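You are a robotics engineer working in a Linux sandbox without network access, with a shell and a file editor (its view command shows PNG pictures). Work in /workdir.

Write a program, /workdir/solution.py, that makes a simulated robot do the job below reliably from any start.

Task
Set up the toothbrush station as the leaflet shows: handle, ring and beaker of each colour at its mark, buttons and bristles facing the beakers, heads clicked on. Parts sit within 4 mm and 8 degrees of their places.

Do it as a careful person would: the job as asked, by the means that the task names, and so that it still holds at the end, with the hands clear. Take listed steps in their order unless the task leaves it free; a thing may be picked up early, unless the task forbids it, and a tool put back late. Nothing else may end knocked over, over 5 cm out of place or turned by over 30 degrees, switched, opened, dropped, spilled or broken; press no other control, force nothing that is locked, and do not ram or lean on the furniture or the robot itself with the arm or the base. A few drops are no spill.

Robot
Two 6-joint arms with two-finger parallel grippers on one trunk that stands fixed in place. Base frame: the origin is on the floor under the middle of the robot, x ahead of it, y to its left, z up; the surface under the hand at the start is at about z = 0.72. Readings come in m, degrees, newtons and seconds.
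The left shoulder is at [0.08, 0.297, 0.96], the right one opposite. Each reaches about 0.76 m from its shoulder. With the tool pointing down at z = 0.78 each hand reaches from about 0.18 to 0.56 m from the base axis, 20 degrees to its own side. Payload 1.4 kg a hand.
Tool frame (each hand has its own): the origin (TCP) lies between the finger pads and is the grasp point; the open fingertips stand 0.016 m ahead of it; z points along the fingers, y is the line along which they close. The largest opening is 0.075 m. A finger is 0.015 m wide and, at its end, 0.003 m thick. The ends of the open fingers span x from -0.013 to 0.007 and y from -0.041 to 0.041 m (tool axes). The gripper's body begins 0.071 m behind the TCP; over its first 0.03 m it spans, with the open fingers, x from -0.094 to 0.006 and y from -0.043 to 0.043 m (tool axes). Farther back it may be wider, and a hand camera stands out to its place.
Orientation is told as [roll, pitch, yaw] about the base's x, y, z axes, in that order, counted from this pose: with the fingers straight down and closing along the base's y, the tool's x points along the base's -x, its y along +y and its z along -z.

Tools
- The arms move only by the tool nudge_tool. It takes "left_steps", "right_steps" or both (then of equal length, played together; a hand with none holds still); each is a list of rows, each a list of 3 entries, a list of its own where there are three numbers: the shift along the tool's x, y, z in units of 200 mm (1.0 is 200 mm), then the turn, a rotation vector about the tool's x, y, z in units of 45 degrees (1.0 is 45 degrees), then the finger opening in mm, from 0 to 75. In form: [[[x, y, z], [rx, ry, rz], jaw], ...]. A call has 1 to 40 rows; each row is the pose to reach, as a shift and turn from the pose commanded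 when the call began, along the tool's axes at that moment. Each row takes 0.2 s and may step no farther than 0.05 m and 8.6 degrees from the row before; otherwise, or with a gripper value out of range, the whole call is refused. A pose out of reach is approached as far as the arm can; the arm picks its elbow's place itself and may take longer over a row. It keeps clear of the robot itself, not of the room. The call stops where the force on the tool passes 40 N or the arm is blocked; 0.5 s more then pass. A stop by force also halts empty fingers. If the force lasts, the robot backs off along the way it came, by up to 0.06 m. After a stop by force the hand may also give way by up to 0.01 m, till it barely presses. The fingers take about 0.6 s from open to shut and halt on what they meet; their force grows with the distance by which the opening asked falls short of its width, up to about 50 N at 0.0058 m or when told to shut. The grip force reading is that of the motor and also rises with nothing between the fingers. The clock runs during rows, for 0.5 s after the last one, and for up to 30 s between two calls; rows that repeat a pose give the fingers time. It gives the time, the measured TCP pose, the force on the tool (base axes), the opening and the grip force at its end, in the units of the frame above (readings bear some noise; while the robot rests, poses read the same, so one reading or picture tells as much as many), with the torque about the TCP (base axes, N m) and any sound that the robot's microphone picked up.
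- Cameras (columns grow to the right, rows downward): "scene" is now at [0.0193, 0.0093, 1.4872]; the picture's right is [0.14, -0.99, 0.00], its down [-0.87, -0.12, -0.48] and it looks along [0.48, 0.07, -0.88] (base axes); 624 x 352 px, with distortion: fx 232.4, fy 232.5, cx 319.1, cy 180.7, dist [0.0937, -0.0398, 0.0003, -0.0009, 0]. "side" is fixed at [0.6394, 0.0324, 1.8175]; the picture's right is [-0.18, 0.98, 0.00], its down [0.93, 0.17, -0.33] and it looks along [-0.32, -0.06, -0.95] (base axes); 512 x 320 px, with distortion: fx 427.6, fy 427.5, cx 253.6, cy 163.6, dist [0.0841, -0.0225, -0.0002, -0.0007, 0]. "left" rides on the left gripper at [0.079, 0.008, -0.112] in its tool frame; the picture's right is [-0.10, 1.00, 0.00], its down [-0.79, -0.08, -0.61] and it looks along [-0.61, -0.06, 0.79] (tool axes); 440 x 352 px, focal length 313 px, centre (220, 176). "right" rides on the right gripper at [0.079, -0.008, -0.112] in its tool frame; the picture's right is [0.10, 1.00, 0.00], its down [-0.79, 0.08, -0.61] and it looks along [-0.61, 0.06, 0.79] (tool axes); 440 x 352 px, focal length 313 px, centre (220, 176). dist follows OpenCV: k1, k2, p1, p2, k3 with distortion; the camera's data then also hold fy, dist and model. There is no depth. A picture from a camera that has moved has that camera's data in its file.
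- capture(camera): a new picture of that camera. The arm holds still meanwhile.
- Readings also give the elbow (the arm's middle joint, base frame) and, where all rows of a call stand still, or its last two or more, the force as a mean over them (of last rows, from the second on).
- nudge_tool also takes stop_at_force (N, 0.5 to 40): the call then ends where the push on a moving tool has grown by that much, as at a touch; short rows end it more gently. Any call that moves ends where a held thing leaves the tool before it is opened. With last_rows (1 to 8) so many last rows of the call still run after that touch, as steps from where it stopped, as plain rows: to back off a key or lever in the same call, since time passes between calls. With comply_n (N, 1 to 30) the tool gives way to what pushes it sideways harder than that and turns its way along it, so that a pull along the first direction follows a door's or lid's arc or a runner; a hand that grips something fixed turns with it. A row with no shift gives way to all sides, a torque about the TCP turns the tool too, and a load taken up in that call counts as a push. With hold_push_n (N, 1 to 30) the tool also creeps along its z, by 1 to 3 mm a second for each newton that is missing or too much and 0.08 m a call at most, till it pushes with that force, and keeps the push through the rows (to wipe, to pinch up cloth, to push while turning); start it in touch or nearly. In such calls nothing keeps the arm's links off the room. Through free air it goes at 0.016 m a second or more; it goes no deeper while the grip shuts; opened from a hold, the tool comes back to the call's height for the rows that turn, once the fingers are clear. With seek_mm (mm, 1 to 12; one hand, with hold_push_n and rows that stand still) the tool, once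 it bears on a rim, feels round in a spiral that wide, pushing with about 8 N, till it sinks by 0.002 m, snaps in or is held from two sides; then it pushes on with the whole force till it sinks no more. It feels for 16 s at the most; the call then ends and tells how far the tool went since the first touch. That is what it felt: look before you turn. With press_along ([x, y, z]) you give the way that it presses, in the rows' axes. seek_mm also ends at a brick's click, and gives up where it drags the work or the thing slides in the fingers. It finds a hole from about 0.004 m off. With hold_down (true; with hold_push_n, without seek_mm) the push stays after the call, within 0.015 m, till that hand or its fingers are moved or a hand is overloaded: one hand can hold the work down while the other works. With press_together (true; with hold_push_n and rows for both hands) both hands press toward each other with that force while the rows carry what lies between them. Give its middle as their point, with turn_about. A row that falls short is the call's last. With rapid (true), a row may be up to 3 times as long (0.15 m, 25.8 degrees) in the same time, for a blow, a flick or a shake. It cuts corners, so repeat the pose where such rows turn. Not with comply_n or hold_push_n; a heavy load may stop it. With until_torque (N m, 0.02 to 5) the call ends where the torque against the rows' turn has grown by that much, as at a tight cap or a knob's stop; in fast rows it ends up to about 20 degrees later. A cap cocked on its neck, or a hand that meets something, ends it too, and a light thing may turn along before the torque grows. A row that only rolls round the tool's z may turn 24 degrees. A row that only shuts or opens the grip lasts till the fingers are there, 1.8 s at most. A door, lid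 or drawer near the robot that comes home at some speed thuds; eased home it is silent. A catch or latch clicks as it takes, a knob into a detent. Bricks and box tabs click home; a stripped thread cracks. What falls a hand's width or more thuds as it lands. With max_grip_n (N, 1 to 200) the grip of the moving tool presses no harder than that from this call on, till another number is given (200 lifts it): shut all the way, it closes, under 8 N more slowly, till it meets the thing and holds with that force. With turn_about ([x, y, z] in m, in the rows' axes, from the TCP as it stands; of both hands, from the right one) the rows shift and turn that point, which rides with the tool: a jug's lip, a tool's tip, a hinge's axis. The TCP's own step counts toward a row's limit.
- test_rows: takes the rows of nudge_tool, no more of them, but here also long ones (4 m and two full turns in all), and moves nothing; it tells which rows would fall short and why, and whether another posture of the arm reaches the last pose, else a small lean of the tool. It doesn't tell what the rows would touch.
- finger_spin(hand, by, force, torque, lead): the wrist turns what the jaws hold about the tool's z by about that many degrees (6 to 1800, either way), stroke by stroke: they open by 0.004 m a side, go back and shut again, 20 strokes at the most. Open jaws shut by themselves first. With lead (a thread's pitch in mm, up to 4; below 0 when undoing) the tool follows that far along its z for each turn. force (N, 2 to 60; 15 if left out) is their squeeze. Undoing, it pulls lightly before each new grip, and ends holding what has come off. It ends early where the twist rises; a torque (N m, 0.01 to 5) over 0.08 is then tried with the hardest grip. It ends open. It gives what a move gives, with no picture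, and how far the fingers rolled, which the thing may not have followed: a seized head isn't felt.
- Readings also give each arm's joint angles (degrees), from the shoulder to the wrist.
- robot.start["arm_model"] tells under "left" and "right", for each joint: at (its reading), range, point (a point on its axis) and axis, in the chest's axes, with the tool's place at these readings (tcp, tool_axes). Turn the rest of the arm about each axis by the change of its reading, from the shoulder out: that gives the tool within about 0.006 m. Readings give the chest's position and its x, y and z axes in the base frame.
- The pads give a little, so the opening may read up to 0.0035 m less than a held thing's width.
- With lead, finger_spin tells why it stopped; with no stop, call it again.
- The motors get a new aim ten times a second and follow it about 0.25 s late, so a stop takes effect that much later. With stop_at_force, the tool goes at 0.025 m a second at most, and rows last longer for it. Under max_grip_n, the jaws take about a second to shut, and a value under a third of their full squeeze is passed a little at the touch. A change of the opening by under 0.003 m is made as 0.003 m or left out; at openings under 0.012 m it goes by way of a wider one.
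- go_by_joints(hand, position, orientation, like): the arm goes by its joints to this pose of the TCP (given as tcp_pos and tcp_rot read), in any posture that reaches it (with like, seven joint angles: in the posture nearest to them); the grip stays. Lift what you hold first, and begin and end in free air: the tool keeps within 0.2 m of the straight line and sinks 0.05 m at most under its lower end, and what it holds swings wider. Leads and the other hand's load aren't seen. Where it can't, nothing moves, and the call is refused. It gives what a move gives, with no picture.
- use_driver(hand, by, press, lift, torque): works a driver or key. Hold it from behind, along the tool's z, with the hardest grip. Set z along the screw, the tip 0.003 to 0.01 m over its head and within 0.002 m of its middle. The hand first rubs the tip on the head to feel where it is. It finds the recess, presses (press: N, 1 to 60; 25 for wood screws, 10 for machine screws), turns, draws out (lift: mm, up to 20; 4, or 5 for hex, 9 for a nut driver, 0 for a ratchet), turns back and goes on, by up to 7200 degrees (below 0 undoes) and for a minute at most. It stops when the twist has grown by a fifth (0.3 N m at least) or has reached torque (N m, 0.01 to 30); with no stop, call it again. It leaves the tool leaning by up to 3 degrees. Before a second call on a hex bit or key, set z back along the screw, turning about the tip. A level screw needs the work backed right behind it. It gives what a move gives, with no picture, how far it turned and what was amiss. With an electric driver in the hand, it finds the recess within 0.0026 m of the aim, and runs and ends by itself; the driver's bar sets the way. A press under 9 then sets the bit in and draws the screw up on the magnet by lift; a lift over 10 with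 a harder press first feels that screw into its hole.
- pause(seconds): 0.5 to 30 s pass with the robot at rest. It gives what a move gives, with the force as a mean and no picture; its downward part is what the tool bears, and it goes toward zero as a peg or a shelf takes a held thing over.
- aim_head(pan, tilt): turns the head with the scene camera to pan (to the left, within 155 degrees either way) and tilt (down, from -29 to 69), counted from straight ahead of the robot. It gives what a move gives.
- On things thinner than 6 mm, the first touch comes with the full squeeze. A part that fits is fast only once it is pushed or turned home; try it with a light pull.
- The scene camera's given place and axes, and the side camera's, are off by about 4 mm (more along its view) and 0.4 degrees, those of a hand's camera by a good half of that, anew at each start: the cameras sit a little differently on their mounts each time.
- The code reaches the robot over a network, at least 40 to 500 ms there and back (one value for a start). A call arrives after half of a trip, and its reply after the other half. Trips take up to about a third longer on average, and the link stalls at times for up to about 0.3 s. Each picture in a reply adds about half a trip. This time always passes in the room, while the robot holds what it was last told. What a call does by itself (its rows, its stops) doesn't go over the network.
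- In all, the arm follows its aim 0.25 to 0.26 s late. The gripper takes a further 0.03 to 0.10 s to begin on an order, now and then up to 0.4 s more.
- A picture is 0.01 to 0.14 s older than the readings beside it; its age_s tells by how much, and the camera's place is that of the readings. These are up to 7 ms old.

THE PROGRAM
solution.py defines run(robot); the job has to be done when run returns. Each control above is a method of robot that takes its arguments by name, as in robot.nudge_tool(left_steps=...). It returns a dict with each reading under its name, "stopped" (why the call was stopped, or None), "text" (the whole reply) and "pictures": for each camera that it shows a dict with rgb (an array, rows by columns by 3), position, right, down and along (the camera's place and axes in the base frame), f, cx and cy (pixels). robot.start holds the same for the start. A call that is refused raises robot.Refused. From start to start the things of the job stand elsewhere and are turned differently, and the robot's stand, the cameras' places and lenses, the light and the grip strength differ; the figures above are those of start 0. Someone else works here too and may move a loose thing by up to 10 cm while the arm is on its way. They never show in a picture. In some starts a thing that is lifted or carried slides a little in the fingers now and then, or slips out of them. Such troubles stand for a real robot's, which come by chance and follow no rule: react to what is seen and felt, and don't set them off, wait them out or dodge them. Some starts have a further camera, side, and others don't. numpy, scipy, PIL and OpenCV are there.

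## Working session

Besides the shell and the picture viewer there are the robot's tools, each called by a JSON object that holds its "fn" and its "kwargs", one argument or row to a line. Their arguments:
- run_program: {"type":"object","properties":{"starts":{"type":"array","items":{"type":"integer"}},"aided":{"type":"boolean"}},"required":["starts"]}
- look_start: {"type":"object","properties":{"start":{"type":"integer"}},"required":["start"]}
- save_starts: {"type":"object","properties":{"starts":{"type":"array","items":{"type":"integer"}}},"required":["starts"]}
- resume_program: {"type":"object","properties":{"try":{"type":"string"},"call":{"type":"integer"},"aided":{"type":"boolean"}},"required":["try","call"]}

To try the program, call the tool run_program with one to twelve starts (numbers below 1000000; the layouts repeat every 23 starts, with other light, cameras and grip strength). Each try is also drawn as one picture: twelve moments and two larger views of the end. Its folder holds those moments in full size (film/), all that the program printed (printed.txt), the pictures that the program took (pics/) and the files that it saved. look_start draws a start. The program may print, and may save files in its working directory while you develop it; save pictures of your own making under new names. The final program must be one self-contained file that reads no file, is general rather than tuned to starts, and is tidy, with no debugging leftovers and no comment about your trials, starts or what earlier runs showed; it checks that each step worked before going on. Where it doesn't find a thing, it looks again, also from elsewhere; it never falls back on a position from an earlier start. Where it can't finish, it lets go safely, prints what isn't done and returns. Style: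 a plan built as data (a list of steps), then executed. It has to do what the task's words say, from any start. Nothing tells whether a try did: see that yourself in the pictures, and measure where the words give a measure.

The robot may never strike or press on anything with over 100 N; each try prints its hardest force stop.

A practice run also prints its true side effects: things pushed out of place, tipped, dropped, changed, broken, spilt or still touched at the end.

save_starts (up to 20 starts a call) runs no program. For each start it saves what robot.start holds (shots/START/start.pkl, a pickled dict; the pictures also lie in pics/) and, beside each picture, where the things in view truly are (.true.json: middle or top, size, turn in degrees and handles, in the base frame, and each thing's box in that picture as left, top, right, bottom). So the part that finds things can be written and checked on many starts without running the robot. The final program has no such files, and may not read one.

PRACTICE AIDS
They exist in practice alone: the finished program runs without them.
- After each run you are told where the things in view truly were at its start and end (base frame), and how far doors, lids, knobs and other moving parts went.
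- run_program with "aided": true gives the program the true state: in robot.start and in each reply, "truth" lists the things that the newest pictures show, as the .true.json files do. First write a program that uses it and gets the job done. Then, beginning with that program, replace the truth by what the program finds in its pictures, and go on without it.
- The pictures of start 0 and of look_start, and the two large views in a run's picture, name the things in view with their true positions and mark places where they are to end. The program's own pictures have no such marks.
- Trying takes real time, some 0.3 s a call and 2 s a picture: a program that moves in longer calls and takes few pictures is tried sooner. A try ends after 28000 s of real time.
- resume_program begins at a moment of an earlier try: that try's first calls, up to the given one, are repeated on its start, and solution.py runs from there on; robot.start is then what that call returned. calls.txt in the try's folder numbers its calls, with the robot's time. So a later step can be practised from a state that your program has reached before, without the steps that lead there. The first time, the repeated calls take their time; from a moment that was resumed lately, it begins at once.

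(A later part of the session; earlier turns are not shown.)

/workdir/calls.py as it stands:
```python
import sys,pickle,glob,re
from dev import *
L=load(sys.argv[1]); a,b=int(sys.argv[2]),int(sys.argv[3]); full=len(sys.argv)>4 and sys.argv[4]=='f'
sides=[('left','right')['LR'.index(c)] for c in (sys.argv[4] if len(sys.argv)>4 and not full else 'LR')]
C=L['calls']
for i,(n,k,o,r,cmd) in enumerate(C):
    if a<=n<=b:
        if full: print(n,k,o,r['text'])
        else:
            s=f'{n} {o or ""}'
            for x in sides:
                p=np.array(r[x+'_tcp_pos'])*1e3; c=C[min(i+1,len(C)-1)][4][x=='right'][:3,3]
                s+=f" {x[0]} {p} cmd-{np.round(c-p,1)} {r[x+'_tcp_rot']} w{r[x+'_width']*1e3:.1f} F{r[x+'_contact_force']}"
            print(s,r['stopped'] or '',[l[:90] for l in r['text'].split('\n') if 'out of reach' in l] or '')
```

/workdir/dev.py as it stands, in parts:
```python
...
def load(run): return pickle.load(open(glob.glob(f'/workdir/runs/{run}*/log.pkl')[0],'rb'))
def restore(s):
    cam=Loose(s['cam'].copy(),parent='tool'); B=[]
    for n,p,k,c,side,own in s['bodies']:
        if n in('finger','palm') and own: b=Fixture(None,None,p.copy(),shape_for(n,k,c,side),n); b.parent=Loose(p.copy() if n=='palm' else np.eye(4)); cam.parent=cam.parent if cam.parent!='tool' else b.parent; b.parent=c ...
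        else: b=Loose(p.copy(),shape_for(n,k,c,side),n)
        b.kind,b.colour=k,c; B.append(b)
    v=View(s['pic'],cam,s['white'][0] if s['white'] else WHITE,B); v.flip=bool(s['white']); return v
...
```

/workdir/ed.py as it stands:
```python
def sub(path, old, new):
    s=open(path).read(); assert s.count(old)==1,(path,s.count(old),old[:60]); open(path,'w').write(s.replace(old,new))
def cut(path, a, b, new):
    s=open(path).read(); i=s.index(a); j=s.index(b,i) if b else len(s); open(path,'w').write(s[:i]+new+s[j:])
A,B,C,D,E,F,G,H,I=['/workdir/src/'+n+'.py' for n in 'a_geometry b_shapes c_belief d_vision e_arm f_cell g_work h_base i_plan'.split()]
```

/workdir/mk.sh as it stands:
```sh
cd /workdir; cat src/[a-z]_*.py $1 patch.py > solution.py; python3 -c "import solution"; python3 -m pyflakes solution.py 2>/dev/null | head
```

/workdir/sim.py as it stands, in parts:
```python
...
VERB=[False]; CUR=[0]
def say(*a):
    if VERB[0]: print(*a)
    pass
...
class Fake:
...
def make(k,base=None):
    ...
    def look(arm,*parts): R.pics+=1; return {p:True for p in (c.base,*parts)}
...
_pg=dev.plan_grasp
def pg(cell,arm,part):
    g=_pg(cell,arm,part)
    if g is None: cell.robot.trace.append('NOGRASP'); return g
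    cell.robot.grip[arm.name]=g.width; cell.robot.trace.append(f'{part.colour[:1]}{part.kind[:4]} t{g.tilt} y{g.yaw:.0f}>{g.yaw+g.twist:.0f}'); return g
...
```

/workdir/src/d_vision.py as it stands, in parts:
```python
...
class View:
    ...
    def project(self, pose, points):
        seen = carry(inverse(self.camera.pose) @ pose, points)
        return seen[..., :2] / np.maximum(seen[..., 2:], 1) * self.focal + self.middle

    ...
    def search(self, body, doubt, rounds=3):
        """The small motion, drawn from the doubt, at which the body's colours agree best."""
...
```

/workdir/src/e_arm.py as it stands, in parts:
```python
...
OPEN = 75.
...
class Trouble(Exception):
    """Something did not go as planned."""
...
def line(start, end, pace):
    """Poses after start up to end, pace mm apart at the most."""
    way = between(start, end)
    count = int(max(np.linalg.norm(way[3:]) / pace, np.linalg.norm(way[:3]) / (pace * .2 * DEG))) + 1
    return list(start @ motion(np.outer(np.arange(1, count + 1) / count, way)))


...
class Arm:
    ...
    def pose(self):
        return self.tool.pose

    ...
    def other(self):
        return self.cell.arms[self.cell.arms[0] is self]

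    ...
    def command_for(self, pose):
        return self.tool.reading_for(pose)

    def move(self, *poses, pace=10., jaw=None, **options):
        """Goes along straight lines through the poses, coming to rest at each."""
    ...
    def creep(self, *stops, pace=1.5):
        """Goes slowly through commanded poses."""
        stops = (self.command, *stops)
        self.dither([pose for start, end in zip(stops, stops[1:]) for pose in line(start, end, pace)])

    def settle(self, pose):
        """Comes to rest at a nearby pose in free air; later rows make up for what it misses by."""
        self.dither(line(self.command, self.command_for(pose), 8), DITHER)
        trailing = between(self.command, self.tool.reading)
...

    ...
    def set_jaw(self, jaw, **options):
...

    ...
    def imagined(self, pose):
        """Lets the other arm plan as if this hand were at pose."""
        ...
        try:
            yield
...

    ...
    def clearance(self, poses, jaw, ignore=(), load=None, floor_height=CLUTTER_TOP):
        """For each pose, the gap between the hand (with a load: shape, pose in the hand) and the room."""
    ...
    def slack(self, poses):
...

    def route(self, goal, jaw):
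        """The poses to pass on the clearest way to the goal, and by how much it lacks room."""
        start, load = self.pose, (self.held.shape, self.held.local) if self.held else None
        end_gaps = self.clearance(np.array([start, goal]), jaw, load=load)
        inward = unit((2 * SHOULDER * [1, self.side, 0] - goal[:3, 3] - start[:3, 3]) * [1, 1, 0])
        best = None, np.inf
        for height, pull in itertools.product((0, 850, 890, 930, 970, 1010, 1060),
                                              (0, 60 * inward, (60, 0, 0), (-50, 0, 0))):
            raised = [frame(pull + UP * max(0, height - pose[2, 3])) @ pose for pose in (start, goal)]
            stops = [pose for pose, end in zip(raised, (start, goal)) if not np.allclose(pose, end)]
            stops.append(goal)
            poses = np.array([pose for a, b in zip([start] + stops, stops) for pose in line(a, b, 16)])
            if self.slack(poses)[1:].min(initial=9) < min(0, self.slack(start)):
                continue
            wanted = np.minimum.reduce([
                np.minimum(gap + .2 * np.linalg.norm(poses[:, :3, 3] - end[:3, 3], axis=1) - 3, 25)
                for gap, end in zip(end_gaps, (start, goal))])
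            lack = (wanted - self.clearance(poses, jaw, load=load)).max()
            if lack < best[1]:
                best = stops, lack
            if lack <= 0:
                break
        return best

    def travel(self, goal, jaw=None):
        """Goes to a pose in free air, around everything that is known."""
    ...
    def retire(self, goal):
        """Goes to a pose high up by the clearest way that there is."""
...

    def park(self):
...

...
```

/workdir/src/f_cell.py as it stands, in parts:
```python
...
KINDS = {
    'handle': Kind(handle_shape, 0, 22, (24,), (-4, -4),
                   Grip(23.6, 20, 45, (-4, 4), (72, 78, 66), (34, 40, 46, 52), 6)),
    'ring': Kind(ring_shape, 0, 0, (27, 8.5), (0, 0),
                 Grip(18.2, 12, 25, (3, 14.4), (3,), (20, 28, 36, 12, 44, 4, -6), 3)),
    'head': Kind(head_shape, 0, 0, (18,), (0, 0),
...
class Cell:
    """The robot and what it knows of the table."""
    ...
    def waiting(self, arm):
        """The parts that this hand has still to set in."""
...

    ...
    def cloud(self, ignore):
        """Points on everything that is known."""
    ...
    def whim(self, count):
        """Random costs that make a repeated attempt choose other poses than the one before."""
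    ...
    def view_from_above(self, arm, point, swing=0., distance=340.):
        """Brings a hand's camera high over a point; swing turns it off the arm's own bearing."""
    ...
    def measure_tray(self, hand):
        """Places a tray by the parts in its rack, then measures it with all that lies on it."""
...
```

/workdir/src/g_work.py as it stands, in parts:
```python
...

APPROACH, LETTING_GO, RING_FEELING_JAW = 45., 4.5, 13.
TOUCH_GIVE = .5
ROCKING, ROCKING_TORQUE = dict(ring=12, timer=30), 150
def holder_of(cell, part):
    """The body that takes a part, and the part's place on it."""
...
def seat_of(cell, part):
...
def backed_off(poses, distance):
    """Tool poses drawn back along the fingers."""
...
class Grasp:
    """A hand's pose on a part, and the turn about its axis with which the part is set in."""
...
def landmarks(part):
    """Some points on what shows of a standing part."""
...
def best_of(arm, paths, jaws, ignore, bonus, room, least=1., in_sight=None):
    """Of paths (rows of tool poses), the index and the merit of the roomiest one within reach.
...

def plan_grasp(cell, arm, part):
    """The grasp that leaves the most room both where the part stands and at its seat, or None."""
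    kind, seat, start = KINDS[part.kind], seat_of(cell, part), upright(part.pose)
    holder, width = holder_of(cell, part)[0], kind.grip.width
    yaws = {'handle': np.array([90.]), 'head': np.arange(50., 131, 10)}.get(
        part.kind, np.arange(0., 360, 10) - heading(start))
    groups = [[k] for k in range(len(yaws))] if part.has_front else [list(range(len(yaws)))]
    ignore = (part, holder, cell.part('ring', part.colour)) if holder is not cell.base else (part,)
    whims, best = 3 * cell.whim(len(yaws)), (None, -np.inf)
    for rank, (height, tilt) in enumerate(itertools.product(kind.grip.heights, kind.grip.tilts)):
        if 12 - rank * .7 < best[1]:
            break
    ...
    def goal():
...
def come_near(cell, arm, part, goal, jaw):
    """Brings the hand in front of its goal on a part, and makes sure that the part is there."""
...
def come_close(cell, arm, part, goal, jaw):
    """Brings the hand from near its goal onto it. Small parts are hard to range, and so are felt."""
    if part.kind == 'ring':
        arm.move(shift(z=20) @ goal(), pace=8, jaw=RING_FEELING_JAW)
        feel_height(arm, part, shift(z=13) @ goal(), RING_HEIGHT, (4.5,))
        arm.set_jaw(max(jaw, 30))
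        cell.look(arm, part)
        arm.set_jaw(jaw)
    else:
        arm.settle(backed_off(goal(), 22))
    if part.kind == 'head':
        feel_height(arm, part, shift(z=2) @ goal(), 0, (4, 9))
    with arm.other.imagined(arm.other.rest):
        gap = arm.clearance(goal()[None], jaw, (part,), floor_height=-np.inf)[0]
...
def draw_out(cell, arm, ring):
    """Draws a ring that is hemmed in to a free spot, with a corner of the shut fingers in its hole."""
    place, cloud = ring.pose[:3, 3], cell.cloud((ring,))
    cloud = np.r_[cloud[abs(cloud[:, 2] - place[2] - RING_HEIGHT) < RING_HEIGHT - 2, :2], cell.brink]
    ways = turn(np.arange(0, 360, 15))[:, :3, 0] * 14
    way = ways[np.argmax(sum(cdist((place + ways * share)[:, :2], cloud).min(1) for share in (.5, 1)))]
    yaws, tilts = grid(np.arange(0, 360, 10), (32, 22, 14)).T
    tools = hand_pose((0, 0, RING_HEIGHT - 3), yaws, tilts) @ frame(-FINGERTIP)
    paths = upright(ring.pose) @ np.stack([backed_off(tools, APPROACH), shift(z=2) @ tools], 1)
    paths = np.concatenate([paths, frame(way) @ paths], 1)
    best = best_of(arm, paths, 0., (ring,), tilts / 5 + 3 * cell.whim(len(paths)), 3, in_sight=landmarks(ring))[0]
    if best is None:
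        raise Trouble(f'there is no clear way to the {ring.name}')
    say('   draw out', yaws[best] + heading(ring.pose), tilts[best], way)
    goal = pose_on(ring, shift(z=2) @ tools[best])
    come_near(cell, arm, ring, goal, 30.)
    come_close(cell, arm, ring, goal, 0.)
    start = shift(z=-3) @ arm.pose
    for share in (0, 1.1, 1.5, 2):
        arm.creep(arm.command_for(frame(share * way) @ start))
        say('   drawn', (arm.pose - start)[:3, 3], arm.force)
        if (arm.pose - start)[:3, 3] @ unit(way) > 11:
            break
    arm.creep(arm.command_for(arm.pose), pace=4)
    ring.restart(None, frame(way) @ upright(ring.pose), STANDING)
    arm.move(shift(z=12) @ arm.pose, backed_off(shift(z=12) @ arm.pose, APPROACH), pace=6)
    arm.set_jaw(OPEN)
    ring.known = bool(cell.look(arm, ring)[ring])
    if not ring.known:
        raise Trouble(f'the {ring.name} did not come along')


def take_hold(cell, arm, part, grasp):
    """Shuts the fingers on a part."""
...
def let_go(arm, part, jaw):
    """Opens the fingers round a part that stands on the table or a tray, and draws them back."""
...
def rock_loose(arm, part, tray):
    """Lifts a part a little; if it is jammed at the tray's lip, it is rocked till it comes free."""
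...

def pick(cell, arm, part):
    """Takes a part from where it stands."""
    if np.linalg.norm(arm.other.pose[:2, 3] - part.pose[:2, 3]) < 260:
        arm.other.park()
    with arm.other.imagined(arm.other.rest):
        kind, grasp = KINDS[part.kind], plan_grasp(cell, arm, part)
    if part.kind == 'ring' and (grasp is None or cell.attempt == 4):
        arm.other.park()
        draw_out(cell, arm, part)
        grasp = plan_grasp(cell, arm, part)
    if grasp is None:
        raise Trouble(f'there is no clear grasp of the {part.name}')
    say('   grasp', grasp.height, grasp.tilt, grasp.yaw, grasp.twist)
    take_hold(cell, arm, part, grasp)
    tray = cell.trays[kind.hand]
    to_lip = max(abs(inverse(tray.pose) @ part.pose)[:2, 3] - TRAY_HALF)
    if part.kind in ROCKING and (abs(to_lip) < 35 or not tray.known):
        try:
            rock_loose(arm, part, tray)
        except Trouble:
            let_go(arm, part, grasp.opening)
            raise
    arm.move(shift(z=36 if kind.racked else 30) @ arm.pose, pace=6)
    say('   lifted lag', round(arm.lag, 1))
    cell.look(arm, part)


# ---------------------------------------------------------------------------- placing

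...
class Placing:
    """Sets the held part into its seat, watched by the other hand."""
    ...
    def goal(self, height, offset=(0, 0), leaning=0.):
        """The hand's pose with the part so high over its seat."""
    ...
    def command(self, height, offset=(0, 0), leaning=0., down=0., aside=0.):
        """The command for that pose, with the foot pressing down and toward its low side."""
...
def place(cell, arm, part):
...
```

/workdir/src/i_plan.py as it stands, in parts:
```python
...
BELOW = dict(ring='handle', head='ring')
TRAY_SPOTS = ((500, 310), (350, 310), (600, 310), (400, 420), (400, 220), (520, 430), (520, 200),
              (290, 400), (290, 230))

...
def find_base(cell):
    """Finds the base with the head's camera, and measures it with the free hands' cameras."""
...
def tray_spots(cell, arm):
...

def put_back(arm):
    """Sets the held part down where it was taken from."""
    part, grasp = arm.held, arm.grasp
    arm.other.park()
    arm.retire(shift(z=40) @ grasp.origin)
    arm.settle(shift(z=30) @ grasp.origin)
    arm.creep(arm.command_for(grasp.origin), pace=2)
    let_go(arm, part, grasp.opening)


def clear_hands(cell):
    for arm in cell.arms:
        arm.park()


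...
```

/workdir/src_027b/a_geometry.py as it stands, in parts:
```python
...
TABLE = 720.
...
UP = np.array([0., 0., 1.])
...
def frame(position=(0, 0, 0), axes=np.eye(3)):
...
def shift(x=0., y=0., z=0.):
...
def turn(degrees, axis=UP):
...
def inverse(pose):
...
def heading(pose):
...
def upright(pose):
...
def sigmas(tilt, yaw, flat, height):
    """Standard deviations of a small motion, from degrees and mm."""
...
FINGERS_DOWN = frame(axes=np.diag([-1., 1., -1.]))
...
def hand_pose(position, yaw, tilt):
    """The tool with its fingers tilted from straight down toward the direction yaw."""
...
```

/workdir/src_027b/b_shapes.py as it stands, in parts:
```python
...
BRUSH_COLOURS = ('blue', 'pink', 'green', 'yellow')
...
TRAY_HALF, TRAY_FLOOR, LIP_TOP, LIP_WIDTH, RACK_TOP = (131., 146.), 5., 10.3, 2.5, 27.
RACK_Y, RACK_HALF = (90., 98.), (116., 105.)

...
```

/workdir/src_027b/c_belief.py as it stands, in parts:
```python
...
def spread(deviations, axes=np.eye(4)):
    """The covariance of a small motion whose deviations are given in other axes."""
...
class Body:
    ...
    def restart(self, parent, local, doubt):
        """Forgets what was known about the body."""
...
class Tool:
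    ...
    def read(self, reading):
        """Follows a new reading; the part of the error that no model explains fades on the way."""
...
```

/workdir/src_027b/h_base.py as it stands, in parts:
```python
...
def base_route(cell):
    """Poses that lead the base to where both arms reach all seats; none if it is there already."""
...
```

```bash
cd /workdir && python3 - <<'E'
from ed import *
sub(G, '''def plan_grasp(cell, arm, part):
    """The grasp that leaves the most room both where the part stands and at its seat, or None."""
    kind, seat, start = KINDS[part.kind], seat_of(cell, part), upright(part.pose)
''', '''def plan_grasp(cell, arm, part, seat):
    """The grasp that leaves the most room both where the part stands and at a seat, or None."""
    kind, start = KINDS[part.kind], upright(part.pose)
''')
sub(G, '''    paths = upright(ring.pose) @ np.stack([backed_off(tools, APPROACH), shift(z=2) @ tools], 1)
    paths = np.concatenate([paths, frame(way) @ paths], 1)
    best = best_of(arm, paths, 0., (ring,), tilts / 5 + 3 * cell.whim(len(paths)), 3, in_sight=landmarks(ring))[0]
''', '''    paths = upright(ring.pose) @ np.stack([backed_off(tools, APPROACH), shift(z=15) @ tools, shift(z=2) @ tools], 1)
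    best = best_of(arm, np.concatenate([paths, frame(way) @ paths], 1), np.array([LOOKING_JAW, LOOKING_JAW, 0] * 2),
                   (ring,), tilts / 5 + 3 * cell.whim(len(paths)), 3, in_sight=landmarks(ring))[0]
''')
sub(G, "come_near(cell, arm, ring, goal, 30.)", "come_near(cell, arm, ring, goal, LOOKING_JAW)")
sub(G, '''    arm.set_jaw(OPEN)
    ring.known''', '''    arm.set_jaw(LOOKING_JAW)
    ring.known''')
sub(G, "arm.set_jaw(max(jaw, 30))", "arm.set_jaw(max(jaw, LOOKING_JAW))")
sub(G, "APPROACH, LETTING_GO, RING_FEELING_JAW = 45., 4.5, 13.", "APPROACH, LETTING_GO, RING_FEELING_JAW, LOOKING_JAW = 45., 4.5, 13., 30.")
s = open(G).read()
a, b = s.index('def pick(cell'), s.index('# ---------------------------------------------------------------------------- placing')
s = s[:a] + '''def lift_off(cell, arm, part, grasp):
    """Takes hold of a part and lifts it clear of its tray."""
    kind = KINDS[part.kind]
    say('   grasp', grasp.height, grasp.tilt, grasp.yaw, grasp.twist)
    take_hold(cell, arm, part, grasp)
    tray = cell.trays[kind.hand]
    to_lip = max(abs(inverse(tray.pose) @ part.pose)[:2, 3] - TRAY_HALF)
    if part.kind in ROCKING and (abs(to_lip) < 35 or not tray.known):
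        try:
            rock_loose(arm, part, tray)
        except Trouble:
            let_go(arm, part, grasp.opening)
            raise
    arm.move(shift(z=36 if kind.racked else 30) @ arm.pose, pace=6)
    say('   lifted lag', round(arm.lag, 1))
    cell.look(arm, part)


def put_down(arm, pose):
    """Sets the held part down on the table or a tray, with the hand at pose."""
    arm.other.park()
    arm.retire(shift(z=40) @ pose)
    arm.settle(shift(z=30) @ pose)
    arm.creep(arm.command_for(pose), pace=2)
    let_go(arm, arm.held, arm.grasp.opening)


def set_free(cell, arm, ring):
    """Moves a ring that can't be taken the way its seat needs: to a free spot, or at least a little."""
    spots = cell.trays[0].pose @ shift(np.arange(-90, 91, 6), FREE_ROW, TRAY_FLOOR - 1)
    others = cell.cloud((ring, cell.trays[0]))
    room = cdist(spots[:, :3, 3], others[others[:, 2] < TABLE + 40]).min(1)
    spot = spots[np.argmax(np.minimum(room, 36) - np.linalg.norm((spots - ring.pose)[:, :3, 3], axis=1) / 30)]
    arm.other.park()
    grasp = plan_grasp(cell, arm, ring, spot) if cell.trays[0].known else None
    if grasp is None or cell.attempt == 4:
        draw_out(cell, arm, ring)
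    else:
        say('   regrasp', spot[:3, 3])
        lift_off(cell, arm, ring, grasp)
        put_down(arm, spot @ turn(grasp.twist) @ grasp.local)


def pick(cell, arm, part):
    """Takes a part from where it stands."""
    if np.linalg.norm(arm.other.pose[:2, 3] - part.pose[:2, 3]) < 260:
        arm.other.park()
    with arm.other.imagined(arm.other.rest):
        grasp = plan_grasp(cell, arm, part, seat_of(cell, part))
    if part.kind == 'ring' and (grasp is None or cell.attempt == 4):
        set_free(cell, arm, part)
        grasp = plan_grasp(cell, arm, part, seat_of(cell, part))
    if grasp is None:
        raise Trouble(f'there is no clear grasp of the {part.name}')
    lift_off(cell, arm, part, grasp)


''' + s[b:]
open(G, 'w').write(s)
s = open(I).read()
a, b = s.index('def put_back'), s.index('def clear_hands')
s = s[:a] + s[b:]
s = s.replace('put_back(arm)', 'put_down(arm, arm.grasp.origin)')
open(I, 'w').write(s)
sub(B, "RACK_Y, RACK_HALF = (90., 98.), (116., 105.)", "RACK_Y, RACK_HALF, FREE_ROW = (90., 98.), (116., 105.), -56.")
s = open('sim.py').read()
s = s.replace("def pg(cell,arm,part):\n    g=_pg(cell,arm,part)", "def pg(cell,arm,part,seat=None):\n    g=_pg(cell,arm,part,seat_of(cell,part) if seat is None else seat)")
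open('sim.py','w').write(s)
E
sh mk.sh; cat > t53.py <<'E'
from sim import *
VERB[0]=False
dev.Placing.lower=lambda s: s.arm.creep(s.command(0))
dev.rock_loose=lambda *a: None
for k in map(int,sys.argv[1:]):
    c,R=make(k)
    for a in c.arms: a.park()
    r=base_route(c); b=r[-1] if len(r) else c.base.pose; c.base.local=b
    for part in c.parts:
        arm=c.arms[0]
        if part.kind=='ring':
            for c.attempt in range(4):
                p0=part.pose[:3,3].copy()
                try: pick(c,arm,part); place(c,arm,part); break
                except Trouble as e: print('  !',k,part.name,e,p0,part.pose[:3,3]); arm.held=None; arm.jaw=75
            c.attempt=0
        if part.kind in('ring','handle'):
            part.restart(holder_of(c,part)[0],holder_of(c,part)[1],spread(sigmas(1,1,1,1))); part.placed=True
    print(k,R.trace)
E
python3 t53.py 7 18 1
```

```text
7 ['bring t20 y-158>92', 'pring t20 y-95>85', 'gring t28 y-22>78', 'NOGRASP', 'yring t20 y-166>74', 'yring t36 y-150>60']
18 ['NOGRASP', 'NOGRASP', 'bring t-6 y426>156', 'pring t20 y213>93', 'NOGRASP', 'gring t-6 y126>196', 'gring t28 y80>90', 'yring t36 y177>67']
1 ['bring t-6 y158>158', 'pring t20 y228>88', 'gring t20 y-106>94', 'yring t28 y41>71']
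```

```bash
cd /workdir && cat > exp36.py <<'E'
def run(robot):
    cell = Cell(robot)
    find_base(cell)
    arm = cell.arms[0]
    cell.search(arm, cell.waiting(arm), tray_spots(cell, arm)); cell.measure_tray(0)
    for colour in BRUSH_COLOURS:
        ring = cell.part('ring', colour)
        if not ring.known: continue
        for k in range(2):
            before = ring.pose[:3, 3].copy()
            say('==', ring.name, before)
            try:
                set_free(cell, arm, ring); cell.look(arm, ring); say('   MOVED', ring.pose[:3, 3] - before)
                if np.linalg.norm(ring.pose[:3, 3] - before) > 20: break
            except Trouble as e: say('!', e)
    arm.park()
E
sh mk.sh exp36.py
```

```text
(no output)
```

{"fn": "run_program", "kwargs": {
  "starts": [7,18,1],
  "aided": true
}}

```text
start 7: the program ran to its end; ended at 276 s after 131 calls; force stops 0; side effects: none; picture: runs/036_start7/film.png
truly, at the start (base frame, m): toothbrush station base middle [0.522, 0.01, 0.737], turned 94.0 degrees; blue brush handle middle [0.57, 0.284, 0.796], turned -90.0 degrees; blue marker ring middle [0.435, 0.332, 0.729], turned 178.0 degrees; pink brush handle middle [0.57, 0.408, 0.796], turned -90.0 degrees; pink marker ring middle [0.36, 0.242, 0.729], turned 95.0 degrees; green brush handle middle [0.57, 0.222, 0.796], turned -90.0 degrees; green marker ring middle [0.355, 0.396, 0.729], turned 22.0 degrees; yellow brush handle middle [0.57, 0.346, 0.796], turned -90.0 degrees; yellow marker ring middle [0.347, 0.305, 0.729], turned 166.0 degrees; blue rinsing beaker middle [0.475, -0.368, 0.764], turned -90.0 degrees; pink rinsing beaker middle [0.379, -0.259, 0.764], turned -90.0 degrees; green rinsing beaker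 middle [0.474, -0.258, 0.764], turned -90.0 degrees; yellow rinsing beaker middle [0.38, -0.369, 0.764], turned -90.0 degrees; mint toothpaste dispenser middle [0.568, -0.388, 0.779], turned -90.0 degrees; sand timer middle [0.568, -0.313, 0.766], turned -90.0 degrees; orange toothpaste dispenser middle [0.567, -0.238, 0.779], turned -90.0 degrees
truly, at the end (base frame, m): toothbrush station base middle [0.522, 0.01, 0.737], turned 94.0 degrees; blue brush handle middle [0.57, 0.284, 0.796], turned -90.0 degrees; blue marker ring middle [0.428, 0.333, 0.729], turned -173.0 degrees; pink brush handle middle [0.57, 0.408, 0.796], turned -90.0 degrees; pink marker ring middle [0.428, 0.243, 0.729], turned 70.0 degrees; green brush handle middle [0.57, 0.222, 0.796], turned -90.0 degrees; green marker ring middle [0.427, 0.4, 0.729], turned 22.0 degrees; yellow brush handle middle [0.57, 0.346, 0.796], turned -90.0 degrees; yellow marker ring middle [0.428, 0.285, 0.729], turned 159.0 degrees; blue rinsing beaker middle [0.475, -0.368, 0.764], turned -90.0 degrees; pink rinsing beaker middle [0.379, -0.259, 0.764], turned -90.0 degrees; green rinsing beaker middle [0.474, -0.258, 0.764], turned -90.0 degrees; yellow rinsing beaker middle [0.38, -0.369, 0.764], turned -90.0 degrees; mint toothpaste dispenser middle [0.568, -0.388, 0.779], turned -90.0 degrees; sand timer middle [0.568, -0.313, 0.766], turned -90.0 degrees; orange toothpaste dispenser middle [0.567, -0.238, 0.779], turned -90.0 degrees
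real 269s cpu 11s

start 18: the program ran to its end; ended at 201 s after 96 calls; force stops 0; side effects: none; picture: runs/036_start18/film.png
truly, at the start (base frame, m): toothbrush station base middle [0.438, -0.055, 0.737], turned -90.0 degrees; blue brush handle middle [0.47, 0.234, 0.796], turned -90.0 degrees; blue marker ring middle [0.225, 0.268, 0.724], turned -156.0 degrees; pink brush handle middle [0.47, 0.358, 0.796], turned -90.0 degrees; pink marker ring middle [0.335, 0.19, 0.729], turned 117.0 degrees; green brush handle middle [0.47, 0.172, 0.796], turned -90.0 degrees; green marker ring middle [0.25, 0.322, 0.729], turned -126.0 degrees; yellow brush handle middle [0.47, 0.296, 0.796], turned -90.0 degrees; yellow marker ring middle [0.262, 0.231, 0.729], turned 93.0 degrees; blue rinsing beaker middle [0.385, -0.42, 0.764], turned -90.0 degrees; pink rinsing beaker middle [0.29, -0.31, 0.764], turned -90.0 degrees; green rinsing beaker middle [0.385, -0.31, 0.764], turned -90.0 degrees; yellow rinsing beaker middle [0.29, -0.42, 0.764], turned -90.0 degrees; mint toothpaste dispenser middle [0.478, -0.44, 0.779], turned -90.0 degrees; sand timer middle [0.478, -0.365, 0.766], turned -90.0 degrees; orange toothpaste dispenser middle [0.478, -0.29, 0.779], turned -90.0 degrees
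truly, at the end (base frame, m): toothbrush station base middle [0.438, -0.055, 0.737], turned -90.0 degrees; blue brush handle middle [0.47, 0.234, 0.796], turned -90.0 degrees; blue marker ring middle [0.225, 0.268, 0.724], turned -156.0 degrees; pink brush handle middle [0.47, 0.358, 0.796], turned -90.0 degrees; pink marker ring middle [0.327, 0.186, 0.729], turned 126.0 degrees; green brush handle middle [0.47, 0.172, 0.796], turned -90.0 degrees; green marker ring middle [0.324, 0.322, 0.729], turned -14.0 degrees; yellow brush handle middle [0.47, 0.296, 0.796], turned -90.0 degrees; yellow marker ring middle [0.262, 0.231, 0.729], turned 93.0 degrees; blue rinsing beaker middle [0.385, -0.42, 0.764], turned -90.0 degrees; pink rinsing beaker middle [0.29, -0.31, 0.764], turned -90.0 degrees; green rinsing beaker middle [0.385, -0.31, 0.764], turned -90.0 degrees; yellow rinsing beaker middle [0.29, -0.42, 0.764], turned -90.0 degrees; mint toothpaste dispenser middle [0.478, -0.44, 0.779], turned -90.0 degrees; sand timer middle [0.478, -0.365, 0.766], turned -90.0 degrees; orange toothpaste dispenser middle [0.478, -0.29, 0.779], turned -90.0 degrees
real 197s cpu 14s

start 1: the program ran to its end; ended at 254 s after 123 calls; force stops 0; side effects: none; picture: runs/036_start1/film.png
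truly, at the start (base frame, m): toothbrush station base middle [0.38, -0.003, 0.737], turned -121.0 degrees; blue brush handle middle [0.466, 0.283, 0.796], turned -88.0 degrees; blue marker ring middle [0.246, 0.348, 0.729], turned -158.0 degrees; pink brush handle middle [0.462, 0.407, 0.796], turned -88.0 degrees; pink marker ring middle [0.276, 0.236, 0.729], turned 62.0 degrees; green brush handle middle [0.468, 0.221, 0.796], turned -88.0 degrees; green marker ring middle [0.306, 0.377, 0.729], turned 146.0 degrees; yellow brush handle middle [0.464, 0.345, 0.796], turned -88.0 degrees; yellow marker ring middle [0.326, 0.269, 0.729], turned 9.0 degrees; blue rinsing beaker middle [0.39, -0.371, 0.764], turned -86.0 degrees; pink rinsing beaker middle [0.287, -0.268, 0.764], turned -86.0 degrees; green rinsing beaker middle [0.382, -0.262, 0.764], turned -86.0 degrees; yellow rinsing beaker middle [0.295, -0.378, 0.764], turned -86.0 degrees; mint toothpaste dispenser middle [0.484, -0.385, 0.779], turned -86.0 degrees; sand timer middle [0.479, -0.31, 0.766], turned -86.0 degrees; orange toothpaste dispenser middle [0.474, -0.236, 0.779], turned -86.0 degrees
truly, at the end (base frame, m): toothbrush station base middle [0.38, -0.003, 0.737], turned -121.0 degrees; blue brush handle middle [0.466, 0.283, 0.796], turned -88.0 degrees; blue marker ring middle [0.319, 0.335, 0.729], turned -40.0 degrees; pink brush handle middle [0.462, 0.407, 0.796], turned -88.0 degrees; pink marker ring middle [0.276, 0.236, 0.729], turned 62.0 degrees; green brush handle middle [0.468, 0.221, 0.796], turned -88.0 degrees; green marker ring middle [0.32, 0.381, 0.729], turned 118.0 degrees; yellow brush handle middle [0.464, 0.345, 0.796], turned -88.0 degrees; yellow marker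 ring middle [0.322, 0.268, 0.729], turned 16.0 degrees; blue rinsing beaker middle [0.39, -0.371, 0.764], turned -86.0 degrees; pink rinsing beaker middle [0.287, -0.268, 0.764], turned -86.0 degrees; green rinsing beaker middle [0.382, -0.262, 0.764], turned -86.0 degrees; yellow rinsing beaker middle [0.295, -0.378, 0.764], turned -86.0 degrees; mint toothpaste dispenser middle [0.484, -0.385, 0.779], turned -86.0 degrees; sand timer middle [0.479, -0.31, 0.766], turned -86.0 degrees; orange toothpaste dispenser middle [0.474, -0.236, 0.779], turned -86.0 degrees
real 257s cpu 17s
```

```bash
cd /workdir; for k in 7 18 1; do echo "== $k"; grep -E "^==|draw|MOVED|^!|Trace|STOP|grasp|pull|miss " runs/036_start$k/say.txt | cut -c1-110; done
```

```text
== 7
== blue ring [438.  328.  724.9]
   regrasp [430.8 329.3 721.1]
   grasp 3 28 88.68431599788161 10.0
   miss [ 0.8  0.6 -0.3] width 17.8 18.2
   MOVED [-4.4  1.5 -2.1]
== blue ring [433.6 329.5 722.9]
   regrasp [430.4 329.1 721.7]
   grasp 3 28 80.25602473121857 10.0
   miss [-2.   0.3 -1.1] width 17.8 18.2
   MOVED [-2.2  0.2 -0.4]
== pink ring [363.  238.1 723.8]
   regrasp [429.7 239.2 721.7]
   grasp 3 28 94.81026505119395 330.0
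   miss [-0.5 -0.1 -0.4] width 17.8 18.2
   pull [ 0.1 -1.   0.3] rise [-0.5  0.7  6.5] w 17.8
   MOVED [68.8  0.2  0.1]
== green ring [359.8 393.3 723.4]
   regrasp [431.  395.1 722.1]
   grasp 3 28 89.20557913579988 0.0
   miss [-0.8  0.7  1. ] width 17.0 18.2
   pull [-2.1 -0.6  2.7] rise [-0.1  0.   5.3] w 17.0
   pull [ 0.6 -1.4  1.1] rise [-0.   0.8  7.5] w 16.5
   MOVED [71.4  3.3  0.6]
== yellow ring [351.1 301.7 724.2]
   regrasp [430.1 281.2 722. ]
   grasp 3 28 89.2832925035024 0.0
   miss [-0.9  0.1 -0.1] width 17.0 18.2
   pull [ 0.7 -0.6  0.1] rise [0.8 0.5 7.3] w 17.0
   MOVED [ 80.1 -20.5   0.1]
== 18
== pink ring [335.8 188.4 724.3]
   regrasp [326.7 185.7 721.1]
   grasp 3 20 423.93683121300893 10.0
   miss [-0.9  1.1 -0.8] width 17.4 18.2
   MOVED [-8.8 -3.2  0.2]
== pink ring [326.9 185.2 724.5]
   regrasp [326.5 185.5 722.1]
   grasp 3 20 430.0696378861637 0.0
   miss [-0.8 -0.1 -0.8] width 17.7 18.2
   MOVED [ 1.5 -0.4 -0.3]
== green ring [252.1 320.9 723.3]
   regrasp [326.5 323.4 722.6]
   grasp 3 -6 83.44016790549387 120.0
   miss [-0.7 -0.3 -0.7] width 17.8 18.2
   pull [0.5 0.3 0.2] rise [ 0.1 -0.1  6.7] w 17.8
   MOVED [74.3  1.6 -0.1]
== yellow ring [262.9 231.5 724.4]
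   regrasp [326.7 235.3 722.1]
   grasp 3 20 347.70928366682955 -260.0
! the left hand has no clear way
== yellow ring [262.9 231.5 724.4]
   regrasp [326.7 235.3 722.1]
   grasp 3 20 347.70928366682955 -260.0
! the left hand has no clear way
== 1
== blue ring [251.3 343.1 723.8]
   regrasp [325.7 327.5 721.2]
   grasp 3 -6 86.32681326217623 120.00000000000001
   miss [-0.5  0.1 -1.6] width 16.8 18.2
   pull [ 0.6 -0.4  0.2] rise [-0.3  0.3  6.7] w 16.8
   MOVED [ 74.  -14.3  -1. ]
== pink ring [279.5 230.2 724.1]
   regrasp [328.1 213.4 720.9]
   grasp 3 20 358.39065652426143 -270.0
! the left hand has no clear way
== pink ring [279.5 230.2 724.1]
   regrasp [328.1 213.4 720.9]
   grasp 3 20 358.39065652426143 -270.0
! the left hand has no clear way
== green ring [311.4 371.  724.6]
   regrasp [324.6 375.4 721.2]
   grasp 3 28 142.96269186292983 -10.0
   miss [-0.1  0.4  0.2] width 17.8 18.2
   MOVED [15.   4.7 -1.4]
== green ring [326.4 375.7 723.2]
   regrasp [324.1 375.1 721.9]
   grasp 3 28 158.71875864545797 -20.0
   miss [-0.1  0.3 -0.4] width 16.8 18.2
   MOVED [-0.7  0.3  0.1]
== yellow ring [329.6 263.3 724.9]
   regrasp [326.6 261.2 721.5]
   grasp 3 28 128.8252305125071 0.0
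   miss [-0.   0.4  0.1] width 17.2 18.2
   MOVED [-0.4 -2.1 -1.7]
== yellow ring [329.2 261.2 723.2]
   regrasp [326.6 261.2 721.9]
   grasp 3 28 128.82815879764195 0.0
   miss [-0.3  0.1 -1.1] width 16.8 18.2
   MOVED [-1.4  0.7 -0.7]
```

```bash
cd /workdir && cat > t54.py <<'E'
from sim import *
k,colour,yaw,tilt=int(sys.argv[1]),sys.argv[2],float(sys.argv[3]),float(sys.argv[4])
c,R=make(k)
for a in c.arms: a.park()
part=c.part('ring',colour); arm=c.arms[0]; start=upright(part.pose)
if len(sys.argv)>5:
    for p in c.parts:
        if p.kind=='handle': p.known=False
c.view_from_above(arm,c.trays[0].pose[:3,3]+30*UP)
g=Grasp(part,3,tilt,yaw-heading(start)); goal=backed_off(start@g.local,APPROACH)
print('from',arm.pose[:3,3],heading(arm.pose@FINGERS_DOWN),'to',goal[:3,3],'slack',arm.slack(goal),'gap',arm.clearance(goal[None],30))
stops,lack=arm.route(goal,30); print(lack)
poses=np.array([p for a,b in zip([arm.pose]+stops,stops) for p in line(a,b,16)])
for p,s,gp in zip(poses,arm.slack(poses),arm.clearance(poses,30)): print(p[:3,3],round(heading(p@FINGERS_DOWN)),round(s),round(gp))
E
python3 t54.py 18 yellow -100 20 | head -50; python3 calls.py 036_start18 88 96 L | cut -c1-140; grep -E "found|vantage" runs/036_start18/say.txt | head -40 | cut -c1-100
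```

```text
from [278.15 271.44 927.68] -8.00000000000001 to [265.04 248.23 784.84] slack 27.583074654711282 gap [24.16]
-2.9999999999999893
[277.7  270.64 922.76] -11 32 60
[277.25 269.84 917.83] -14 33 60
[276.8  269.04 912.91] -17 35 60
[276.34 268.24 907.98] -20 36 60
[275.89 267.44 903.06] -24 37 60
[275.44 266.64 898.13] -27 39 60
[274.99 265.84 893.21] -30 40 60
[274.53 265.04 888.28] -33 41 60
[274.08 264.24 883.35] -36 42 60
[273.63 263.44 878.43] -39 41 60
[273.18 262.63 873.5 ] -42 40 60
[272.73 261.83 868.58] -45 39 60
[272.27 261.03 863.65] -49 38 60
[271.82 260.23 858.73] -52 37 60
[271.37 259.43 853.8 ] -55 36 60
[270.92 258.63 848.88] -58 35 60
[270.46 257.83 843.95] -61 34 60
[270.01 257.03 839.02] -64 33 60
[269.56 256.23 834.1 ] -68 33 60
[269.11 255.43 829.17] -71 32 60
[268.66 254.63 824.25] -74 31 60
[268.2  253.83 819.32] -77 31 58
[267.75 253.03 814.4 ] -80 30 53
[267.3  252.23 809.47] -84 30 48
[266.85 251.43 804.55] -87 29 44
[266.39 250.63 799.62] -90 29 39
[265.94 249.83 794.69] -93 28 34
[265.49 249.03 789.77] -97 28 29
[265.04 248.23 784.84] -100 28 24
89  l [322.7 329.1 794. ] cmd-[ 0.8 -0.8 -2.4] [-0.1, 5.9, 113.9] w17.8 F[0.0, 0.7, 0.8]  
90  l [322.7 328.8 781. ] cmd-[ 0.6 -0.5 -1.1] [0.0, 5.9, 113.9] w17.8 F[-0.2, 0.3, 0.8]  
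91  l [321.3 327.9 770. ] cmd-[ 1.5 -0.  -0.4] [0.2, 5.9, 113.8] w17.8 F[-1.2, -0.7, -0.1]  
92  l [321.5 328.4 741.7] cmd-[ 1.2 -0.2 -2.3] [-0.1, 6.2, 113.7] w17.8 F[-1.6, 0.2, 1.8]  
93  l [321.2 328.2 741.4] cmd-[ 1.5 -0.  -2. ] [0.0, 6.1, 113.7] w29.8 F[-0.6, -0.4, 1.7]  
94  l [319.8 332.3 784.7] cmd-[ 1.2 -0.1  1.3] [0.1, 6.1, 113.8] w29.8 F[0.1, -0.3, -0.7]  
96  l [ 330.5  401.5 1031.2] cmd-[  -9.5  -69.3 -245.2] [0.1, -25.2, 10.1] w29.8 F[0.8, 0.0, 0.4]  
   vantage [-40 320 55 0] [-48 320 45 0] [-64 320 55 0]
   vantage [0 320 55 0] [8 320 45 0] [-8 320 45 0]
   vantage [32 320 55 0] [40 320 45 0] [24 320 45 0]
   vantage [-16 320 55 0] [-8 320 45 0] [8 320 55 0]
   vantage [-8 340 55 0] [0 340 45 0] [16 340 55 0]
    found blue handle [470.4 232.1 725.4] -93 err [ 0.4 -1.9  0.4]
    found pink handle [470.6 356.3 725.9] -89 err [ 0.6 -1.7  0.9]
    found green handle [471.1 170.1 724.7] -91 err [ 1.1 -1.9 -0.3]
    found yellow handle [471.  293.4 724.8] -92 err [ 1.  -2.6 -0.2]
    found blue head [375.5 170.8 724.9] -89 
    found pink head [376.1 232.6 724.5] -91 
   vantage [-24 340 55 0] [-8 340 65 0] [8 340 55 0]
    found pink ring [336.6 188.  723.5] -88 err [ 1.6 -2.  -1.5]
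    found yellow ring [263.4 229.6 724. ] -85 err [ 1.4 -1.4 -1. ]
    found green head [376.5 294.6 724.5] -90 
    found yellow head [376.3 356.6 725. ] -90 
   vantage [-8 340 55 0] [0 340 45 0] [-16 340 45 0]
   vantage [8 340 55 0] [16 340 45 0] [32 340 55 0]
   vantage [-24 340 55 0] [-16 340 45 0] [0 340 55 0]
   vantage [8 340 55 0] [16 340 45 0] [0 340 45 0]
   vantage [-16 340 55 0] [-24 340 45 0] [-40 340 55 0]
   vantage [8 340 65 0] [-16 340 55 0] [40 340 55 0]
    found green ring [252.  321.  723.1] -90 err [ 2.  -1.  -1.9]
   vantage [-48 340 55 0] [-32 340 65 0] [-8 340 55 0]
   vantage [-8 340 65 0] [-32 340 55 0] [16 340 55 0]
```

```bash
cd /workdir && cat two.py | head -20; grep -n -A4 "^def heading" src/a_geometry.py; grep -E "^ #[0-9]+ v" runs/036_start18/say.txt | cut -c1-14 | tr '\n' ' '; python3 - <<'E'
from dev import *
L=load('036_start18')
for k,s in enumerate(L['views'][:16]):
    v=restore(s); p=v.project(shift(225,268,724),np.zeros((1,3)))[0]; print(k,s['cam'][:3,3],p)
E
```

```text
# two.py cols scale run:k[:name:w:h] ...
from dev import *
ims=[]; C={}
for a in sys.argv[3:]:
    run,k,*r=a.split(':'); L=C.setdefault(run,None) or load(run); C[run]=L; v=restore(L['views'][int(k)]); bx=None
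    if r: bx=around(v,[b for b in v.bodies if r[0] in b.name][0],*map(int,r[1:]))
    ims.append(overlay(v,s=int(sys.argv[2]),box=bx,label=run[4:]+' v'+k,wire=True))
cv2.imwrite('v/a.png',tiles(ims,int(sys.argv[1])))
96:def heading(pose):
97-    return np.degrees(np.arctan2(pose[..., 1, 0], pose[..., 0, 0]))
98-
99-
100-def lean(pose):
 #6 v1 L: base  #8 v2 L: base  #11 v3 R: bas  #13 v4 R: bas  #16 v5 L: bas  #18 v6 L: bas  #20 v7 L: blu  #22 v8 L: pin  #24 v9 L: bas  #26 v10 L: bl  #28 v11 L: ba  #30 v12 L: ba  #32 v13 L: ba  #34 v14 L: le  #36 v15 L: ba  #42 v16 L: ba  #48 v17 L: ba  #53 v18 L: ba  #55 v19 L: ba  #61 v20 L: ba  #67 v21 L: ba  #72 v22 L: ba  #74 v23 L: le  #80 v24 L: gr  #88 v25 L: gr  #95 v26 L: gr 0 [  21.3    0.1 1488.6] [217.98 257.88]
1 [310.31  57.8  985.15] [  839.22 -2446.43]
2 [260.83 -57.39 985.94] [ 932.31 -355.36]
3 [ 292.13 -163.07  985.26] [575.18 145.77]
4 [262.65  -7.76 982.99] [ 930.73 -458.68]
5 [ 303.98  277.07 1031.62] [ 165.4  -345.81]
6 [ 171.24  328.42 1032.14] [182.81 -13.92]
7 [ 406.42  275.52 1032.3 ] [  43.19 -973.72]
8 [ 208.5   333.45 1031.66] [ 122.72 -107.79]
9 [ 219.46  240.71 1031.6 ] [ 252.71 -154.6 ]
10 [ 326.22  341.77 1032.46] [  58.82 -457.3 ]
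11 [ 331.56  195.34 1031.76] [ 282.68 -582.38]
12 [ 151.09  317.92 1061.5 ] [169.84  40.02]
13 [ 157.58  315.69 1031.59] [244.92 -11.82]
14 [ 168.99  280.25 1031.74] [222.6   31.82]
15 [225.16 257.79 865.96] [ 234.55 -371.62]
```

```bash
cd /workdir && python3 - <<'E'
from ed import *
sub(I, '''              (290, 400), (290, 230))''', '''              (290, 400), (290, 230), (230, 310), (230, 420), (230, 200))''')
sub(E, '''        best = None, np.inf
        for height, pull in itertools.product((0, 850''', '''        swing, best = heading(goal @ FINGERS_DOWN) - heading(start @ FINGERS_DOWN), (None, np.inf)
        for height, pull in itertools.product((0, 850''')
sub(E, '''            stops = [pose for pose, end in zip(raised, (start, goal)) if not np.allclose(pose, end)]
            stops.append(goal)
''', '''            halfway = frame((raised[0] + raised[1])[:3, 3] / 2, (turn(swing / 2) @ start)[:3, :3])
            stops = [raised[0], *[halfway][:int(abs(swing) > 150)], raised[1]]
            stops = [pose for pose in stops if not (np.allclose(pose, start) or np.allclose(pose, goal))] + [goal]
''')
E
sed -i 's/stops = \[raised\[0\], \*\[halfway\]\[:int(abs(swing) > 150)\], raised\[1\]\]/stops = [raised[0], halfway, raised[1]] if abs(swing) > 150 else raised/' src/e_arm.py; sh mk.sh; cat > t55.py <<'E'
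from sim import *
VERB[0]=True
for k in (18,0,2):
  c,R=make(k)
  for a in c.arms: a.park()
  for arm in c.arms:
    for x,y in ((230,310),(230,420),(230,200)):
        ok=c.view_from_above(arm,np.array([x,c.y0+arm.side*y,750.])); print(k,arm.name,x,y,ok,arm.camera.pose[:3,3],arm.camera.pose[:3,2])
    arm.park()
arm=c.arms[0]
arm.travel(hand_pose((320,330,800),114,-6),30); print(arm.route(hand_pose((262,231,790),-100,20),30)[1])
E
python3 t55.py | grep -v vantage
```

```text
18 left 230 310 True [ 145.41  284.26 1078.41] [ 0.39 -0.17 -0.9 ]
18 left 230 420 True [ 149.61  334.21 1078.41] [ 0.41  0.12 -0.9 ]
18 left 230 200 True [  42.54  203.75 1028.51] [ 0.66 -0.25 -0.71]
18 right 230 310 True [ 145.41 -335.74 1078.41] [ 0.42 -0.06 -0.9 ]
18 right 230 420 True [ 133.85 -363.22 1058.14] [ 0.43 -0.39 -0.82]
18 right 230 200 True [ 145.41 -274.26 1078.41] [ 0.39  0.17 -0.9 ]
0 left 230 310 True [ 142.    310.   1078.41] [ 0.42 -0.06 -0.9 ]
0 left 230 420 True [ 144.51  244.72 1028.51] [ 0.36  0.61 -0.71]
0 left 230 200 True [  36.88  172.86 1028.51] [ 0.71  0.04 -0.71]
0 right 230 310 True [ 142.   -310.   1078.41] [ 0.42  0.06 -0.9 ]
0 right 230 420 True [ 144.51 -244.72 1028.51] [ 0.36 -0.61 -0.71]
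0 right 230 200 True [  36.88 -172.86 1028.51] [ 0.71 -0.04 -0.71]
2 left 230 310 True [ 145.41  284.26 1078.41] [ 0.39 -0.17 -0.9 ]
2 left 230 420 True [ 149.61  334.21 1078.41] [ 0.41  0.12 -0.9 ]
2 left 230 200 True [  42.54  203.75 1028.51] [ 0.66 -0.25 -0.71]
2 right 230 310 True [ 145.41 -335.74 1078.41] [ 0.42 -0.06 -0.9 ]
2 right 230 420 True [ 133.85 -363.22 1058.14] [ 0.43 -0.39 -0.82]
2 right 230 200 True [ 145.41 -274.26 1078.41] [ 0.39  0.17 -0.9 ]
-4.313699357731252
```

```bash
cd /workdir && python3 - <<'E'
from ed import *
sub(I, '''TRAY_SPOTS = ((500, 310), (350, 310), (600, 310), (400, 420), (400, 220), (520, 430), (520, 200),
              (290, 400), (290, 230), (230, 310), (230, 420), (230, 200))''', '''TRAY_SPOTS = ((500, 310), (350, 310), (600, 310), (400, 420), (400, 220), (230, 310), (520, 430), (520, 200),
              (290, 400), (290, 230))''')
E
sh mk.sh; python3 t35.py 3 21 2>&1 | tail; cp -r src src_036
```

```text
3 [460.  50.] br:68/281 pr:74/281 gr:74/281 yr:73/312 bh:71/312 ph:71/312 gh:71/312 yh:71/312 cpu 72
21 [450.   0.] br:73/281 pr:72/281 gr:69/312 yr:70/312 bh:72/312 ph:72/312 gh:72/312 yh:72/312 cpu 69
```

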